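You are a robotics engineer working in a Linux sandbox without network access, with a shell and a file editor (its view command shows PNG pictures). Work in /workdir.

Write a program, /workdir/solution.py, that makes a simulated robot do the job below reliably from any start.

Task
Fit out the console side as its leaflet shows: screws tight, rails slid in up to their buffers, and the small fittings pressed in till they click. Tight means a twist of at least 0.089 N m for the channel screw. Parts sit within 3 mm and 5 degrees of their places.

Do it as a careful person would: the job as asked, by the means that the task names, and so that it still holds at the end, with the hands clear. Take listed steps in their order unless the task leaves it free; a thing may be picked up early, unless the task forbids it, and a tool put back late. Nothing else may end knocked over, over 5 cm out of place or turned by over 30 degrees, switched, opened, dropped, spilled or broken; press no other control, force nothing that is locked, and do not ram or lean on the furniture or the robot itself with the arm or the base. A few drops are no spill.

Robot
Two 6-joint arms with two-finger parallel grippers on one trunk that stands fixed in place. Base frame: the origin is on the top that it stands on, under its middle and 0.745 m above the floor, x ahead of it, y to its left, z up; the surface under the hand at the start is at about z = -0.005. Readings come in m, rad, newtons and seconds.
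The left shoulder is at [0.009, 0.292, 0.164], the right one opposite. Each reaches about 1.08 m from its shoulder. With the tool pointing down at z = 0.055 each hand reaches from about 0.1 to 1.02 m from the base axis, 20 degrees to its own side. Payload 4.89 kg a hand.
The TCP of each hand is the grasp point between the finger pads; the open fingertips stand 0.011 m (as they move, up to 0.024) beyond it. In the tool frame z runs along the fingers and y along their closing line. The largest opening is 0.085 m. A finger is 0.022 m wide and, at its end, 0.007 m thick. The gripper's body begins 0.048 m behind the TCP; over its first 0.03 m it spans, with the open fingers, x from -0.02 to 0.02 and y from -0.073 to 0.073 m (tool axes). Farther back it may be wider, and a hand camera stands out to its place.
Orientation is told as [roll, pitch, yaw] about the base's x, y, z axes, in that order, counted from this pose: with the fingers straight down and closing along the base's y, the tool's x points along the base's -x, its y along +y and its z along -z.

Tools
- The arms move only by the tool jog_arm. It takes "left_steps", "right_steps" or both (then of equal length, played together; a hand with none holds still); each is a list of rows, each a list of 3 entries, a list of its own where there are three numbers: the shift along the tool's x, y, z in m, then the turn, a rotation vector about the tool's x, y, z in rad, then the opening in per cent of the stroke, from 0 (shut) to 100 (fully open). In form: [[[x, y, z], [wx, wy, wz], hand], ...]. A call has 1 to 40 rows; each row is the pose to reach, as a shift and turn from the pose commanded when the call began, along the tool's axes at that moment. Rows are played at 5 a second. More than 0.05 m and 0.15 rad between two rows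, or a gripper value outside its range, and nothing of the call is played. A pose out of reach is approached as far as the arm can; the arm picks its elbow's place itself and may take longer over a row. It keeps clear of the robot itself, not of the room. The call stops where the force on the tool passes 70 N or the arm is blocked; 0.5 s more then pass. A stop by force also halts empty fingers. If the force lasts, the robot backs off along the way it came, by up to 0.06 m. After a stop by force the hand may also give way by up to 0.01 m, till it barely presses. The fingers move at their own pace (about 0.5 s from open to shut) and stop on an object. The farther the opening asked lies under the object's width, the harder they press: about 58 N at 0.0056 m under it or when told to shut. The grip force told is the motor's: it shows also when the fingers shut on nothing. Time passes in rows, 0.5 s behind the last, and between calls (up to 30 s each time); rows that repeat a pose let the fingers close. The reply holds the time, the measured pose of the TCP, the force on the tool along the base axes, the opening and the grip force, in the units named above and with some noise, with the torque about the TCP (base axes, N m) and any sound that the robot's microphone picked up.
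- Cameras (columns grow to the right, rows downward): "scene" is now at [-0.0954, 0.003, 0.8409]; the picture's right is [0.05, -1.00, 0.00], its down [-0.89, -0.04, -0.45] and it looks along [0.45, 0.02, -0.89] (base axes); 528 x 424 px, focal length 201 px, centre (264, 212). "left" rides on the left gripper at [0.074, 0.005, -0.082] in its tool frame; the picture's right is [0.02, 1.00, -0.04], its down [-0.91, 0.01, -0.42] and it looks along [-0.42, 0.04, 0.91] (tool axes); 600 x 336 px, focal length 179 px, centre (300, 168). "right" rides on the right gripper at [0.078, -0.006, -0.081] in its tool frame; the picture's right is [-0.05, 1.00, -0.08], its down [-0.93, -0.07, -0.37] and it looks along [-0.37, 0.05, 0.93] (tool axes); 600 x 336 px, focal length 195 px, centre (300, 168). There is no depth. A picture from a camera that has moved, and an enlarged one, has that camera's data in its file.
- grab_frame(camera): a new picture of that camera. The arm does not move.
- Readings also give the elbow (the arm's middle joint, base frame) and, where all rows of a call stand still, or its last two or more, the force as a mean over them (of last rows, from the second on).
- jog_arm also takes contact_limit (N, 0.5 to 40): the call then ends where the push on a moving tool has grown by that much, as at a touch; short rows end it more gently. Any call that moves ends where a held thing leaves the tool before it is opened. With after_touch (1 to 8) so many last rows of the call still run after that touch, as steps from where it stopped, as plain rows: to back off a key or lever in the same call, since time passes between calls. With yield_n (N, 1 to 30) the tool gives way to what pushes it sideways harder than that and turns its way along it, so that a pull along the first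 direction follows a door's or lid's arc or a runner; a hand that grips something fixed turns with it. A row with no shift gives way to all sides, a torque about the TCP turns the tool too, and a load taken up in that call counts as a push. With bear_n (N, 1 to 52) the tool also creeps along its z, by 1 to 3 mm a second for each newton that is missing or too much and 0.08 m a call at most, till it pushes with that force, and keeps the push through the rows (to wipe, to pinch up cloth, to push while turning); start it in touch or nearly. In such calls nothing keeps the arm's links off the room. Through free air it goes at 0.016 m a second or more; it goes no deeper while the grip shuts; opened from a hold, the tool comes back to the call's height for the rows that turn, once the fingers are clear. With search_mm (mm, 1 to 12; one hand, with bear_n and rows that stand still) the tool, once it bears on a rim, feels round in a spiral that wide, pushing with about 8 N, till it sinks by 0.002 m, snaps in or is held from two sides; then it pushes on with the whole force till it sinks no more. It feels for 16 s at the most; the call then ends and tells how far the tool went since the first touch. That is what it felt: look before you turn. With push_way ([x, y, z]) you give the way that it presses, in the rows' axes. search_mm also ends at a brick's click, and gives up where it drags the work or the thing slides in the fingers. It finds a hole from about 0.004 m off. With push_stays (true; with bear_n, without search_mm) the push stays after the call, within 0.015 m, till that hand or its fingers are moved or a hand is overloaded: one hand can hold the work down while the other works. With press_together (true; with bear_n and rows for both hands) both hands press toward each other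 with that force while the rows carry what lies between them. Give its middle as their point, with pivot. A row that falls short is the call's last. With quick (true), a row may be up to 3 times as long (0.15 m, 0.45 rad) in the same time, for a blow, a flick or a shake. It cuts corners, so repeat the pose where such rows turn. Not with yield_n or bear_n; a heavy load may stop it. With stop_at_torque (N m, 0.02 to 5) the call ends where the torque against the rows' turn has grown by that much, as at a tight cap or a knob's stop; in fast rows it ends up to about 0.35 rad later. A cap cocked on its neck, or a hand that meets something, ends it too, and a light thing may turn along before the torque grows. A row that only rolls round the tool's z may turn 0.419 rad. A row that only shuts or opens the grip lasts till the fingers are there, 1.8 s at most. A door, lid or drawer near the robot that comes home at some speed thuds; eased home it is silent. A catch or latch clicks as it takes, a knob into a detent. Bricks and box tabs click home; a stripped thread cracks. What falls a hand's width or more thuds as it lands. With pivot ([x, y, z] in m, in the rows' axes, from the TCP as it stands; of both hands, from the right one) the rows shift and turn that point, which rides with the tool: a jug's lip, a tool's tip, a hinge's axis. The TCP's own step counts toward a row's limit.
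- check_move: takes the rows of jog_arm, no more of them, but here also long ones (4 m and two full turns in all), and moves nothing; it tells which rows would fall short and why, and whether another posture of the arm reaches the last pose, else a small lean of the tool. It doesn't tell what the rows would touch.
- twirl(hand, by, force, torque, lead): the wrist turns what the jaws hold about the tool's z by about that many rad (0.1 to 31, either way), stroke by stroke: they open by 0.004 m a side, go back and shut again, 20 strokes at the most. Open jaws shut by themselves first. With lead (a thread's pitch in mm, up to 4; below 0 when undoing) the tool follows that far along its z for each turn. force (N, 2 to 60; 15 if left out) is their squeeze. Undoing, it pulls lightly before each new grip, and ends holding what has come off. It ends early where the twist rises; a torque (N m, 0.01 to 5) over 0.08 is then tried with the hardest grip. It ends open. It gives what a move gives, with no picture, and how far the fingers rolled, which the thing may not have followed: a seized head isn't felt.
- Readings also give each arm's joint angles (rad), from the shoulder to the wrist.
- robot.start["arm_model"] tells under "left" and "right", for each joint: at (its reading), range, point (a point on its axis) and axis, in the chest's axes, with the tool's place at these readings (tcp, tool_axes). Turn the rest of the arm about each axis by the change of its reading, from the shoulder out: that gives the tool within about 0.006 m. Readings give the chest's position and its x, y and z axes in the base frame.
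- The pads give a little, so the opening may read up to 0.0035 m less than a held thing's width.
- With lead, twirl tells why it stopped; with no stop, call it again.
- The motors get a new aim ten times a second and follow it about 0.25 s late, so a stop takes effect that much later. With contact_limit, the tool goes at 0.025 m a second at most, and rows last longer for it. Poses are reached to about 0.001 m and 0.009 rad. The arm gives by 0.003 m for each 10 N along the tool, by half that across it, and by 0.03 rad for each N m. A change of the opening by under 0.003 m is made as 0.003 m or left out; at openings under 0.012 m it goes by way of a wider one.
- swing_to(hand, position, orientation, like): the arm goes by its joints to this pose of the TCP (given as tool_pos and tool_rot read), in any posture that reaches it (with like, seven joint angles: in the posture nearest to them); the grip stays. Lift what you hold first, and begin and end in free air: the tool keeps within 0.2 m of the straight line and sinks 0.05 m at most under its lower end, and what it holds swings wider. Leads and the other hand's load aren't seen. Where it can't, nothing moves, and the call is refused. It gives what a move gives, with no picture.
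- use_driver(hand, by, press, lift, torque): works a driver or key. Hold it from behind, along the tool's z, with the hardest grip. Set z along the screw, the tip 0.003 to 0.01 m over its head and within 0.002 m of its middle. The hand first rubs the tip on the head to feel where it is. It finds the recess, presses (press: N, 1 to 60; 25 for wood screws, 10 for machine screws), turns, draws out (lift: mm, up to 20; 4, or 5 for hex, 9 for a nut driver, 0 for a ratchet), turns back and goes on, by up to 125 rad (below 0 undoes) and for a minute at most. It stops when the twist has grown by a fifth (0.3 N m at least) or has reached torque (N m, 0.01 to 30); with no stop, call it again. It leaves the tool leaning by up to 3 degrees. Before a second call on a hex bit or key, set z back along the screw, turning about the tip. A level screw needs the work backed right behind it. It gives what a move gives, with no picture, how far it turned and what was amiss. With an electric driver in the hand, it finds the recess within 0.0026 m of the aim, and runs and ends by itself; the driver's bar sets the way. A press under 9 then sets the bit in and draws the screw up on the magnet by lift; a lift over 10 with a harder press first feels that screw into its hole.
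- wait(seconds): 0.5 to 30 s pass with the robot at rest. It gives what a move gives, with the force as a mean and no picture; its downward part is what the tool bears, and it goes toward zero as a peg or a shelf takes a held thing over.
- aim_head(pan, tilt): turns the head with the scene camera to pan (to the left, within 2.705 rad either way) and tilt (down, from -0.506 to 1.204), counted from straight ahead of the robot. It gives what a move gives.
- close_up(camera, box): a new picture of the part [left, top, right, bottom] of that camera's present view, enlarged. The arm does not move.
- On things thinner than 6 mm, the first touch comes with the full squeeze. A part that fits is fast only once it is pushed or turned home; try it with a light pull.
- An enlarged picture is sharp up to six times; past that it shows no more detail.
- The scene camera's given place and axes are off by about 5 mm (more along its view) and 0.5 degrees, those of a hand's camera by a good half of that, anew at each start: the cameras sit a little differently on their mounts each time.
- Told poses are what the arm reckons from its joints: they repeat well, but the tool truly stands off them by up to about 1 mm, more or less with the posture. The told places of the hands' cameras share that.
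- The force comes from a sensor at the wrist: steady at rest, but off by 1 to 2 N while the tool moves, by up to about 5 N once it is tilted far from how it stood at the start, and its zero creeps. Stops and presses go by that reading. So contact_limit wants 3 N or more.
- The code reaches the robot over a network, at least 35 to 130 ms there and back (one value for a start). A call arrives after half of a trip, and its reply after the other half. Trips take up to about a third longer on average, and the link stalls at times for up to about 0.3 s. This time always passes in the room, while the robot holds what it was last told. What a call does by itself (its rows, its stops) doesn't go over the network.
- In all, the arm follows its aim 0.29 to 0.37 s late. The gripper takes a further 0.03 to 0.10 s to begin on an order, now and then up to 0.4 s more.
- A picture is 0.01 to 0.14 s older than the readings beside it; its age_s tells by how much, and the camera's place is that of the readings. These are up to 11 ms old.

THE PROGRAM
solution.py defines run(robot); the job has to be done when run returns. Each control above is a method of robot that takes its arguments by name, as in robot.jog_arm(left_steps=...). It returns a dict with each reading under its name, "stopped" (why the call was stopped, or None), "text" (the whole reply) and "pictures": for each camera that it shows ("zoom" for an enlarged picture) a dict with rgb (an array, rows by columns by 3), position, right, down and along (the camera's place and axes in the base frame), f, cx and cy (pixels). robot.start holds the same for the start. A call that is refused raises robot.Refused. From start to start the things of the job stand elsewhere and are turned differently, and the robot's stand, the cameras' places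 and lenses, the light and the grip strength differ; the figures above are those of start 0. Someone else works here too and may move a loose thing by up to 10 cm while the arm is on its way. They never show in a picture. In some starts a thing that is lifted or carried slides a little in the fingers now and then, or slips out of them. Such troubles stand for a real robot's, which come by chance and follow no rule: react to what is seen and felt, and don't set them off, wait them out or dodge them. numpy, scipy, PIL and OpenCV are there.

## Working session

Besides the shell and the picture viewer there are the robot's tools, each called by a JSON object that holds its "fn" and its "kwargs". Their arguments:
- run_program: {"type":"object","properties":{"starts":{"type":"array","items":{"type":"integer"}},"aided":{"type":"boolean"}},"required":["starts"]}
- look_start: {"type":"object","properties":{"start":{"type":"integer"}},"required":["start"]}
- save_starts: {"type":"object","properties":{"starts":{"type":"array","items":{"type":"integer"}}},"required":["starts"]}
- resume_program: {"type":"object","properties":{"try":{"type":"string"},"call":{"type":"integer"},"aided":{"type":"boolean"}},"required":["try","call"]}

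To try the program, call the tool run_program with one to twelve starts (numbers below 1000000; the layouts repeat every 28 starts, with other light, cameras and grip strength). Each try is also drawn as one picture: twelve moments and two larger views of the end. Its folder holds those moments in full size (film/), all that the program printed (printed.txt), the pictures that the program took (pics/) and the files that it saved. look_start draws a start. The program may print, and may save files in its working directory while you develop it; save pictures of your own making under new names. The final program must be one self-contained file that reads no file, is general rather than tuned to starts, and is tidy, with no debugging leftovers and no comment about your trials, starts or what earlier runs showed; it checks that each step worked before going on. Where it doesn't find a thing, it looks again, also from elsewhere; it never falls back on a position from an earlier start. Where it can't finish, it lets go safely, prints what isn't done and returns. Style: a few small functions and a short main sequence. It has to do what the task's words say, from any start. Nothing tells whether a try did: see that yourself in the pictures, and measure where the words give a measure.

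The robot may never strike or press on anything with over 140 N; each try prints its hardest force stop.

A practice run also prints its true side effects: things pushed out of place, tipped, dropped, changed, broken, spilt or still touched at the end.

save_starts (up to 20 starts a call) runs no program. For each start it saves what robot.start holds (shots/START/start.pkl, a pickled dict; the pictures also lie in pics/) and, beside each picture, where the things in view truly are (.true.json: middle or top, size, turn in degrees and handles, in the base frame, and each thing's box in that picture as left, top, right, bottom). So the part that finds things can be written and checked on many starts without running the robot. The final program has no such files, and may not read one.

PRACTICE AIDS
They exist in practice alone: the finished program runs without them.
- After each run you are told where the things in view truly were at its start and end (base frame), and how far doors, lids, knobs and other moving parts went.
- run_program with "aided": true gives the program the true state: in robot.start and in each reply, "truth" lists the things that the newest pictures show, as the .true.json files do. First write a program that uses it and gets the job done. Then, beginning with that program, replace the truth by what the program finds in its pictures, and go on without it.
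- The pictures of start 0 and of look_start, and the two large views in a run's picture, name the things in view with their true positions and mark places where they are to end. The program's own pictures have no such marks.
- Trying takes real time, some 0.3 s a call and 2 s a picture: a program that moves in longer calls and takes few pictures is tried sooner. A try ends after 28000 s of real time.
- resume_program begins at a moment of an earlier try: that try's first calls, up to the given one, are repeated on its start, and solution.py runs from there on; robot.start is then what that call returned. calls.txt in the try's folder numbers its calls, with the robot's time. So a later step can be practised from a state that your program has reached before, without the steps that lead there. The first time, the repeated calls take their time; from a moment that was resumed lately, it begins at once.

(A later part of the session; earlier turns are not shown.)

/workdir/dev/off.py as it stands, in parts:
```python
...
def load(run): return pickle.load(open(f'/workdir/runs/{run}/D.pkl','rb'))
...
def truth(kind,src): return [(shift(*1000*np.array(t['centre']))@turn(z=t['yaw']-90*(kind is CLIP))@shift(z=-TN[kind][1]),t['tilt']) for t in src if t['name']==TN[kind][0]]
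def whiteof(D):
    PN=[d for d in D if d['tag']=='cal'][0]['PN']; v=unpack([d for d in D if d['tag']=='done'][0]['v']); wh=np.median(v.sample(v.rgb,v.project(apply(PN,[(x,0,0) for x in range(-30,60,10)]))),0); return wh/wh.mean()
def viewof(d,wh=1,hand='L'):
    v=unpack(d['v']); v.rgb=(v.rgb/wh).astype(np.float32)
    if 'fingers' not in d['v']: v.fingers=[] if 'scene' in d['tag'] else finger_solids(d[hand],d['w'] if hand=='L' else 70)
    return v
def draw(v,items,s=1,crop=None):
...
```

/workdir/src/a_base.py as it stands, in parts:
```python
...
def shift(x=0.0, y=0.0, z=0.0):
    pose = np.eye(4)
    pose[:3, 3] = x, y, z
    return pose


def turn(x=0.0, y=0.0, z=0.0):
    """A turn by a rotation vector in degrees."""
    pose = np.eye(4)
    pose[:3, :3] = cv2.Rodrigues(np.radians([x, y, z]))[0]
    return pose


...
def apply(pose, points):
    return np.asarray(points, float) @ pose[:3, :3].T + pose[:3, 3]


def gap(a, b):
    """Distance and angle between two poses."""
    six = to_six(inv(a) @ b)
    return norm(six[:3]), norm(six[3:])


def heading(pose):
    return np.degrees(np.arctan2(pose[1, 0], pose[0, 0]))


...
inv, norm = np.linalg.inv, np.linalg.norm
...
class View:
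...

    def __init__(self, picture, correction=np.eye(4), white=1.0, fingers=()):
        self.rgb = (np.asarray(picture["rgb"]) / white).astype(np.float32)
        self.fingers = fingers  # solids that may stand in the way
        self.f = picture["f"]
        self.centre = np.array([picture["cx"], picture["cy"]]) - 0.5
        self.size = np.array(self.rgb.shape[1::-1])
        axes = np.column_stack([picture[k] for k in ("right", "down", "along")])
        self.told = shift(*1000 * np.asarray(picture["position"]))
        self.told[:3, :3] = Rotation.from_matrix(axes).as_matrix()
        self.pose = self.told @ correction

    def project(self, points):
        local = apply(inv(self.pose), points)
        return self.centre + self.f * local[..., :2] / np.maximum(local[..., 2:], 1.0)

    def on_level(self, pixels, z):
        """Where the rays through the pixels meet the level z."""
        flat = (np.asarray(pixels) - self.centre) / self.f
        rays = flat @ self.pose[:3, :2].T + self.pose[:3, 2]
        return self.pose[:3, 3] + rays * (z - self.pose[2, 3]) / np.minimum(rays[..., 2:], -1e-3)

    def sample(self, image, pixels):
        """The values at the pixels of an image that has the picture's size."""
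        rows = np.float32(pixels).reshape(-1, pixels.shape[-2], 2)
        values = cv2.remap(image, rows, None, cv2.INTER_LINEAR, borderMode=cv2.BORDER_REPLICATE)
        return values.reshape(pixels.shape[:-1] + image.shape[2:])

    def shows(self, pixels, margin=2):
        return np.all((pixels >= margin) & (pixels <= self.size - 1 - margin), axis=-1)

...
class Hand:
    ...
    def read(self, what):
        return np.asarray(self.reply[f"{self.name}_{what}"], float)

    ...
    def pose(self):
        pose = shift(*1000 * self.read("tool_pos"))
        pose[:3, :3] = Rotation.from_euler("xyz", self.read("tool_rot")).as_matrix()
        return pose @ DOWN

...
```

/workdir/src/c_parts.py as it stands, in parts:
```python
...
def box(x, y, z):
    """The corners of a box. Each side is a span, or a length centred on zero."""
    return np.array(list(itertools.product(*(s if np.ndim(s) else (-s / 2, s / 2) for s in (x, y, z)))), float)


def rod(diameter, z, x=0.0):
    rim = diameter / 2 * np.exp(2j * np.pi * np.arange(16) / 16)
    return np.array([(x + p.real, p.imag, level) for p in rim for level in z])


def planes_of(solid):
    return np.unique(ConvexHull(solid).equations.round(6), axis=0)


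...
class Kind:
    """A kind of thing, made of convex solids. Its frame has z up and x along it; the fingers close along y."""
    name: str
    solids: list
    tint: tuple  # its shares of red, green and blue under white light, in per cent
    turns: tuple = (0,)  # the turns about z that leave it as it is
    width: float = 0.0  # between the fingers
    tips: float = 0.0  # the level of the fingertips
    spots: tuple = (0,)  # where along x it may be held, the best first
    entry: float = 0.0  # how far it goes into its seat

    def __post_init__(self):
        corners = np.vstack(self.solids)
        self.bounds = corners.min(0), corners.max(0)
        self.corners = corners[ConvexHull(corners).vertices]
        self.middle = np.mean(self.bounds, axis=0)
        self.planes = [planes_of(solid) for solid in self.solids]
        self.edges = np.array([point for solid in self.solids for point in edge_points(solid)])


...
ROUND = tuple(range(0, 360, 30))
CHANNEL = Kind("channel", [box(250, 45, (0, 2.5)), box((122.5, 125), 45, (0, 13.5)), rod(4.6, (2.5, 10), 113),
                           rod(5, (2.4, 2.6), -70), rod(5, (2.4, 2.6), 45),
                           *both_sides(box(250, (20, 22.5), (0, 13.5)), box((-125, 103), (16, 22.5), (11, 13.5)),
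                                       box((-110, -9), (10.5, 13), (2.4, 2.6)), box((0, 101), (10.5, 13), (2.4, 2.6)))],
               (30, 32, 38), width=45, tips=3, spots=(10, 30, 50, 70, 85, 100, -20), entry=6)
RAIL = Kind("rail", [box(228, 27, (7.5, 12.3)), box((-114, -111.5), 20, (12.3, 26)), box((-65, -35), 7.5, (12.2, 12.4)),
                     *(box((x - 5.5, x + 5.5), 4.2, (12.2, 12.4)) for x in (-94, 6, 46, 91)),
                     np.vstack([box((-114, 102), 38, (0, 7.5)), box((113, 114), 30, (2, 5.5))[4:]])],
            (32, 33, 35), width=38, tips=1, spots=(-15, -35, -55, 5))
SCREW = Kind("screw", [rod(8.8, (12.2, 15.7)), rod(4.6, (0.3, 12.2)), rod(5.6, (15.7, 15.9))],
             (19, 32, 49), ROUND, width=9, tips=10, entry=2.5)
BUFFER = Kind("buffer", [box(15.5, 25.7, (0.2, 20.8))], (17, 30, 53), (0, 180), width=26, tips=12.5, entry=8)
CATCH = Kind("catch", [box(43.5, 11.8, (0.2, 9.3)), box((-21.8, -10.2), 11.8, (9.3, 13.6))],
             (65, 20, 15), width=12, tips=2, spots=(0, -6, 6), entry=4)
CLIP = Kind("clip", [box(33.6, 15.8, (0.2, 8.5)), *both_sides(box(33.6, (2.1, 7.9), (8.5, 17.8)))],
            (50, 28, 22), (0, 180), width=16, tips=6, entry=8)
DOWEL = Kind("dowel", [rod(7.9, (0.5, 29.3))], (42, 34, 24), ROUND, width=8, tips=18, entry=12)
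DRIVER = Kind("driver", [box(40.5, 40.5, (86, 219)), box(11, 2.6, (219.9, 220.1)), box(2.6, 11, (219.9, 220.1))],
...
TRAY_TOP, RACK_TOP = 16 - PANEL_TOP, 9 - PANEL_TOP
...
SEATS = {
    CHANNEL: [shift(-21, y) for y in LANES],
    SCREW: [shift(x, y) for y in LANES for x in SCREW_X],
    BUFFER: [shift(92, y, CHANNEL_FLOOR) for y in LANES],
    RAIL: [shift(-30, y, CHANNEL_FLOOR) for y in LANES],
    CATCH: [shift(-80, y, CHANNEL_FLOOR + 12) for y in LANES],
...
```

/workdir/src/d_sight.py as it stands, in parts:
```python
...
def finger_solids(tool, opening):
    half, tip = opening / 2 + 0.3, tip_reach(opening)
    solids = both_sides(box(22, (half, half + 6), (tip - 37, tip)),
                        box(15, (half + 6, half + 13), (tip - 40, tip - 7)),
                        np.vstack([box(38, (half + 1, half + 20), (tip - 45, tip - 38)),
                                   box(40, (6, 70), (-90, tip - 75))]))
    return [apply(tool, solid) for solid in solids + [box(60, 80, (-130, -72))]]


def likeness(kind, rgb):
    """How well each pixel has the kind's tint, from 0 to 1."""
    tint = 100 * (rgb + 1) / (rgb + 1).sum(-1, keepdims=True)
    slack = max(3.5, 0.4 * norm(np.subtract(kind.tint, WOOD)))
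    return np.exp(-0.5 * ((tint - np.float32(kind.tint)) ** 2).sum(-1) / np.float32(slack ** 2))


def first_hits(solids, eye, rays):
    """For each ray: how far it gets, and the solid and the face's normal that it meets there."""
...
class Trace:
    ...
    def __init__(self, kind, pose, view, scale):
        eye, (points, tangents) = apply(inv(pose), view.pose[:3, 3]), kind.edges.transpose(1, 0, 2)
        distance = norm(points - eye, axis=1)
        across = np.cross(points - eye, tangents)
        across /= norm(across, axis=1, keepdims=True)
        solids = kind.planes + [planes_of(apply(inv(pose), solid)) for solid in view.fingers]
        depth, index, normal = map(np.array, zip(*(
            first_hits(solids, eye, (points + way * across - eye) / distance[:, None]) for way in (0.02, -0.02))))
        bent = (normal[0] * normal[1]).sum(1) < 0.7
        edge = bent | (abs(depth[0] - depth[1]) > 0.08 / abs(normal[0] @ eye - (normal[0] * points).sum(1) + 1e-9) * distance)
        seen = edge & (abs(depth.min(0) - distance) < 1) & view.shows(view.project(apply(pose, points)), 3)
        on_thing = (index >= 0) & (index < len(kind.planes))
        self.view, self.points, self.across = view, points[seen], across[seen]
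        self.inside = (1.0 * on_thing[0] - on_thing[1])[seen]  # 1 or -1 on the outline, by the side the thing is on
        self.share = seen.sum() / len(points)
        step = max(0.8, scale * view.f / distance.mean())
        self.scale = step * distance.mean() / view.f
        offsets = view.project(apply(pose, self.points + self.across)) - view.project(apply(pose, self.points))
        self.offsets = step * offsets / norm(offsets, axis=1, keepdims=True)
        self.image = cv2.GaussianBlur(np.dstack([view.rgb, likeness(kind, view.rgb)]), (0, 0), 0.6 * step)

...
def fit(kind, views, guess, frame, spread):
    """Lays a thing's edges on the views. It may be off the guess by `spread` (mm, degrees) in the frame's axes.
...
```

View /tmp/m.png

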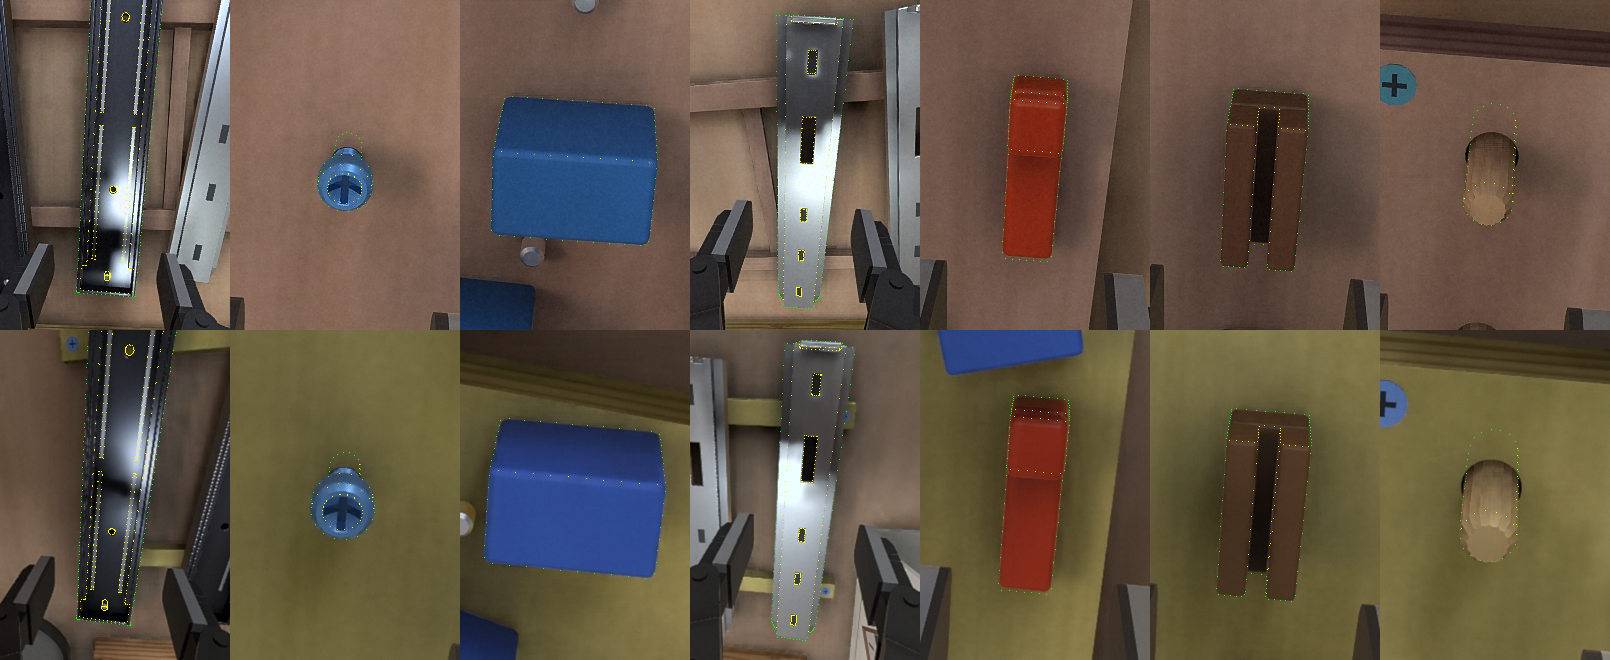

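```bash
cd /workdir && python3 - <<'E'
s=open('src/c_parts.py').read()
s=s.replace("[rod(8.8, (12.2, 15.7)), rod(4.6, (0.3, 12.2)), rod(5.6, (15.7, 15.9))]","[rod(8.8, (12.2, 15.7)), rod(4.6, (0.3, 6)), rod(4.6, (6, 12.2)), rod(5.6, (15.6, 15.8))]")
s=s.replace('''[rod(7.9, (0.5, 29.3))], (42''','''[np.vstack([rod(7.9, (12, z)), rod(6.2, (end,))]) for z, end in ((1, 0), (29, 30))],
             (42''')
s=s.replace("        self.edges =","        self.marks = [k for k, solid in enumerate(self.solids) if np.ptp(solid[:, 2]) < 0.3]\n        self.edges =")
s=s.replace("    entry: float = 0.0  # how far it goes into its seat\n","    entry: float = 0.0  # how far it goes into its seat\n    sunk: float = 0.0  # how far its origin lies under the top of the tray\n")
s=s.replace("tips=10, entry=2.5)","tips=10, entry=2.5, sunk=6)").replace("tips=18, entry=12)","tips=18, entry=12, sunk=12)")
open('src/c_parts.py','w').write(s)
s=open('src/a_base.py').read()
s=s.replace("fingers=()","screens=()").replace("self.fingers = fingers  # solids that may stand in the way","self.screens = list(screens)  # solids that may hide a part of a thing")
open('src/a_base.py','w').write(s)
s=open('src/d_sight.py').read()
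a=s.index("        solids = kind.planes +"); b=s.index("        self.view, self.points")
s=s[:a]+'''        solids = kind.planes + [planes @ pose for planes in view.screens]
        depth, index, normal = map(np.array, zip(*(
            first_hits(solids, eye, (points + way * across - eye) / distance[:, None]) for way in (0.12, -0.12))))
        on_thing = (index >= 0) & (index < len(kind.planes))
        edge = (((normal[0] * normal[1]).sum(1) < 0.8) | (abs(depth[0] - depth[1]) > 2)
                | (np.isin(index, kind.marks).sum(0) == 1))
        seen = (edge & on_thing.any(0) & (abs(depth.min(0) - distance) < 2)
                & view.shows(view.project(apply(pose, points)), 3))
'''+s[b:]
s=s.replace("return [apply(tool, solid) for solid in solids","return [planes_of(solid) @ inv(tool) for solid in solids")
s+='''

def standing_out(rgb, size):
    """How much each pixel differs from the ground round it, from 0 to 1."""
    ground = cv2.medianBlur(np.clip(rgb, 0, 255).astype(np.uint8), size | 1).astype(np.float32)
    contrast = abs(rgb - ground).sum(2) / ((rgb + ground).sum(2) + 30)
    return contrast / (contrast + 0.08)


def likely_places(kind, view, plane, rest, count):
    """Where on the plane the picture looks most like the thing in the posture `rest`: pixels and headings."""
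    length, width, _ = np.ptp(apply(rest, kind.corners), axis=0)
    cell = min(length, width) / 8
    rim = apply(inv(plane), view.on_level(view.size * [(0, 0), (0, 1), (1, 0), (1, 1)], plane[2, 3]))[:, :2]
    low, high = np.clip([rim.min(0), rim.max(0)], (-620, -450), (620, 450))
    x, y = np.meshgrid(*(np.arange(a, b + 2 * cell, cell) for a, b in zip(low, high)))
    places = apply(plane, np.dstack([x, y, 0 * x]))
    pixels, rays = view.project(places), (places - view.pose[:3, 3]).reshape(-1, 3)
    rgb = view.sample(cv2.GaussianBlur(view.rgb, (0, 0), 0.8), pixels)
    signs = likeness(kind, rgb) * (standing_out(rgb, 40) if length < 100 else 1)
    signs *= view.shows(pixels) & (first_hits(view.screens, view.pose[:3, 3], rays)[0] > 0.85).reshape(x.shape)
    yaws, scores = np.arange(0, 180, 4 if length > 100 else 15), []
    half = int(np.hypot(length, width) / 2 / cell) + 4
    grid = cell * (np.arange(-half, half + 1) + 1j * np.arange(-half, half + 1)[:, None])
    for yaw in yaws:
        local = grid * np.exp(-1j * np.radians(yaw))
        beyond = np.maximum(abs(local.real) - length / 2, abs(local.imag) - width / 2) / cell
        inner, ring = beyond <= 0, (beyond > 0) & (beyond < 3.5)
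        scores.append(cv2.filter2D(signs, -1, inner / inner.sum() - ring / ring.sum(), borderType=cv2.BORDER_CONSTANT))
    best = np.max(scores, axis=0)
    peaks = np.argwhere((best > 0.05) & (best == cv2.dilate(best, np.ones((11, 11)))))
    peaks = sorted(map(tuple, peaks), key=lambda peak: -best[peak])[:count]
    return [(pixels[peak], yaws[np.argmax([score[peak] for score in scores])], best[peak]) for peak in peaks]
'''
open('src/d_sight.py','w').write(s)
s=open('dev/off.py').read()
s=s.replace("def viewof(d,wh=1,hand='L'):","def viewof(d,wh=1,hand='L',PN=None):").replace("""    if 'fingers' not in d['v']: v.fingers=[] if 'scene' in d['tag'] else finger_solids(d[hand],d['w'] if hand=='L' else 70)
""","""    if 'screens' not in d['v']:
        v.screens=[] if 'scene' in d['tag'] else finger_solids(d[hand],d['w'] if hand=='L' else 70)
        if PN is not None: v.screens.append(planes_of(box((195,435),(-140,40),(-42,TRAY_TOP)))@inv(PN))
""")
open('dev/off.py','w').write(s)
E
cat > /tmp/w.py <<'E'
exec(open('/workdir/dev/off.py').read())
ims=[]
for r in ('024_start1','024_start12','024_start4'):
    D=load(r); wh=whiteof(D); PN=[d for d in D if d['tag']=='cal'][0]['PN']
    for tag,kinds,lev in(('overz_rack',(CHANNEL,RAIL),RACK_TOP),('overz_tray',(SCREW,BUFFER,CATCH,CLIP,DOWEL),TRAY_TOP)):
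        d=[d for d in D if d['tag']==tag][0]; v=viewof(d,wh,PN=PN); items=[]; T=sum([x.get('T',[]) for x in D[:14]],[])
        for k in kinds:
            t=time.time(); rest=shift(z=-k.sunk); zm=(k.bounds[1][2]-k.sunk)*.6; out=[]; n=len(SEATS[k])
            for px,yaw,s in likely_places(k,v,PN@shift(z=lev+zm),rest,2*n+2):
                c=v.on_level(px,PN[2,3]+lev+zm)-(0,0,zm); res=[]
                for a in ((0,180) if len(k.turns)==1 else (0,)):
                    F=shift(*c)@turn(z=heading(PN)+yaw+a); L_=np.ptp(k.bounds,axis=0)
                    res.append(fit(k,[v],F@rest,F,(3+L_[0]/15,3+L_[1]/15,0,0,0,0 if k.turns==ROUND else 3 if L_[0]>100 else 12)))
                res.sort(key=lambda x:-x[1]); Q,q=res[0]
                e=min([gap(Q,p) for p,_ in truth(k,T)],default=(99,99))
                out.append('%.2f>%.2f%s%s'%(s,q,'/%.2f'%res[1][1] if len(res)>1 else '','(%.1f%s)'%(e[0],'F' if len(res)>1 and e[1]>5 else '') if e[0]<15 else ''))
                if q>.1: items.append((k,Q))
            print(r[4:],k.name,' '.join(out),'%.1fs'%(time.time()-t))
E
python3 /tmp/w.py
```

```text
start1 channel 0.78>0.26/0.15(0.8) 0.74>0.27/0.16(0.9) 0.58>0.12/0.11 0.53>0.09/0.07 0.46>0.10/0.10 0.41>0.10/0.04 2.2s
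start1 rail 0.81>0.53/0.30(0.6) 0.78>0.38/0.20(0.6) 0.67>0.08/0.08 0.65>0.12/0.10 0.63>0.09/0.07 0.61>0.09/0.09 1.5s
start1 screw 0.54>0.23(0.9) 0.52>0.28(0.9) 0.48>0.26(0.9) 0.46>0.30(1.0) 0.38>0.12 0.35>0.12 0.35>0.13 0.34>0.15 0.33>0.08 0.32>0.07 0.9s
start1 buffer 0.53>0.61(1.3) 0.53>0.61(1.3) 0.52>0.17(1.3) 0.15>0.07 0.14>0.06 0.13>0.06 0.4s
start1 catch 0.58>0.35/0.21(1.0) 0.54>0.36/0.21(0.9) 0.11>0.26/0.21 0.10>0.20/0.19 0.05>0.17/0.15 0.8s
start1 clip 0.39>0.51(0.9) 0.38>0.56(0.8) 0.14>0.04 0.14>0.07 0.10>0.07 0.08>0.12 0.5s
start1 dowel 0.40>0.31 0.36>0.26(0.8) 0.33>0.21(1.0) 0.31>0.36 0.27>0.21(0.9) 0.27>0.21(0.7) 0.22>0.07 0.21>0.35 0.21>0.23 0.21>0.25(1.0) 0.20>0.06 0.20>0.06 0.20>0.06 0.20>0.20(0.7) 1.2s
start12 channel 0.68>0.20/0.13(0.8) 0.60>0.19/0.11(0.8) 0.56>0.13/0.12 0.50>0.06/0.06 0.49>0.04/0.04 0.38>0.07/0.06 2.2s
start12 rail 0.75>0.39/0.23(0.4) 0.71>0.35/0.18(0.7) 0.61>0.10/0.06 0.55>0.08/0.08 0.53>0.07/0.06 0.47>0.09/0.08 1.5s
start12 screw 0.54>0.18(0.9) 0.52>0.19(1.0) 0.48>0.23(1.3) 0.43>0.24(0.8) 0.34>0.07 0.33>0.07 0.33>0.13 0.32>0.08 0.32>0.04 0.31>0.07 0.9s
start12 buffer 0.58>0.37(0.9) 0.54>0.33(0.8) 0.12>0.05 0.12>0.04 0.11>0.04 0.11>0.05 0.5s
start12 catch 0.56>0.22/0.14(0.6) 0.53>0.21/0.14(0.5) 0.10>0.18/0.16 0.09>0.14/0.12 0.7s
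start12 clip 0.25>0.30(1.0) 0.24>0.39(0.8) 0.11>0.04 0.11>0.08 0.08>0.11 0.07>0.11 0.5s
start12 dowel 0.35>0.22 0.32>0.10 0.31>0.17 0.28>0.02 0.27>0.23(0.8) 0.25>0.12 0.25>0.15 0.25>0.07 0.24>0.16 0.23>0.26(0.5) 0.22>0.05 0.21>0.32 0.20>0.25(1.2) 0.20>0.26(0.5) 1.2s
start4 channel 0.61>0.26/0.19(0.5) 0.49>0.14/0.13 0.48>0.24/0.12(0.4) 0.47>0.09/0.07 0.46>0.07/0.05 0.41>0.08/0.08 2.3s
start4 rail 0.64>0.08/0.07 0.62>0.10/0.09 0.58>0.09/0.09 0.57>0.33/0.17(1.8) 0.53>0.42/0.24(0.6) 0.47>0.03/0.03 1.6s
start4 screw 0.54>0.19(0.3) 0.53>0.25(0.6) 0.50>0.26(0.6) 0.46>0.33(0.2) 0.36>0.13 0.34>0.08 0.34>0.11 0.33>0.05 0.32>0.08 0.32>0.09 0.9s
start4 buffer 0.59>0.59(0.6) 0.56>0.10(1.6) 0.15>0.05 0.13>0.04 0.12>0.04 0.11>0.04 0.5s
start4 catch 0.35>0.27/0.18(0.2) 0.32>0.27/0.14(0.3) 0.24>0.13/0.09 0.12>0.21/0.16 0.11>0.26/0.20 0.07>0.09/0.08 0.9s
start4 clip 0.43>0.45(1.0) 0.40>0.48(0.3) 0.19>0.12 0.19>0.09 0.19>0.15 0.18>0.10 0.6s
start4 dowel 0.26>0.14 0.25>0.29 0.25>0.10 0.23>0.05 0.22>0.27 0.21>0.09 0.21>0.06 0.20>0.08 0.20>0.25 0.20>0.05(5.8) 0.20>0.06 0.20>0.06 0.19>0.10 0.19>0.17(1.1) 1.1s
```

```bash
cd /workdir && ls -la . src dev
```

```text
.:
total 88
drwxr-xr-x  9 agent agent  4096 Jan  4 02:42 .
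drwxr-xr-x 22 root  root   4096 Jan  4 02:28 ..
drwxr-xr-x  2 agent agent  4096 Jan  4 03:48 __pycache__
-rwxr-xr-x  1 agent agent   171 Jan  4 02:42 build.sh
drwxr-xr-x  2 agent agent  4096 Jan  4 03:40 dev
-rw-r--r--  1 agent agent   433 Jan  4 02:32 mont.py
drwxr-xr-x  2 agent agent  4096 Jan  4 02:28 pics
drwxr-xr-x 31 agent agent  4096 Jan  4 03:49 runs
drwxr-xr-x 22 agent agent  4096 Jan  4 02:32 shots
-rw-r--r--  1 agent agent 34116 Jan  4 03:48 solution.py
drwxr-xr-x  2 agent agent  4096 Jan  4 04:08 src
drwxr-xr-x  3 agent agent  4096 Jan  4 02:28 start0

dev:
total 64
drwxr-xr-x 2 agent agent  4096 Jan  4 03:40 .
drwxr-xr-x 9 agent agent  4096 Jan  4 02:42 ..
-rw-r--r-- 1 agent agent  3061 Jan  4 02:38 ba0.py
-rw-r--r-- 1 agent agent  1354 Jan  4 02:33 base0.py
-rw-r--r-- 1 agent agent  2710 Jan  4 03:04 common.py
-rw-r--r-- 1 agent agent  1769 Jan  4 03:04 m1.py
-rw-r--r-- 1 agent agent  1905 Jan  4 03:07 m2.py
-rw-r--r-- 1 agent agent  1044 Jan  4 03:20 m3.py
-rw-r--r-- 1 agent agent  1891 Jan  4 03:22 m4.py
-rw-r--r-- 1 agent agent  3499 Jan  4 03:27 m5.py
-rw-r--r-- 1 agent agent 10453 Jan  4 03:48 m6.py
-rw-r--r-- 1 agent agent  1550 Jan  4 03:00 m_parts.py
-rw-r--r-- 1 agent agent  1295 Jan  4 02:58 m_reach.py
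-rw-r--r-- 1 agent agent  3593 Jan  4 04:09 off.py

src:
total 52
drwxr-xr-x 2 agent agent 4096 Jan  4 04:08 .
drwxr-xr-x 9 agent agent 4096 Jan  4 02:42 ..
-rw-r--r-- 1 agent agent 7676 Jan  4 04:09 a_base.py
-rw-r--r-- 1 agent agent 5894 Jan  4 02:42 b_panel.py
-rw-r--r-- 1 agent agent 5033 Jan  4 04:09 c_parts.py
-rw-r--r-- 1 agent agent 8233 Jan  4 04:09 d_sight.py
-rw-r--r-- 1 agent agent 5626 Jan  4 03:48 f_room.py
```

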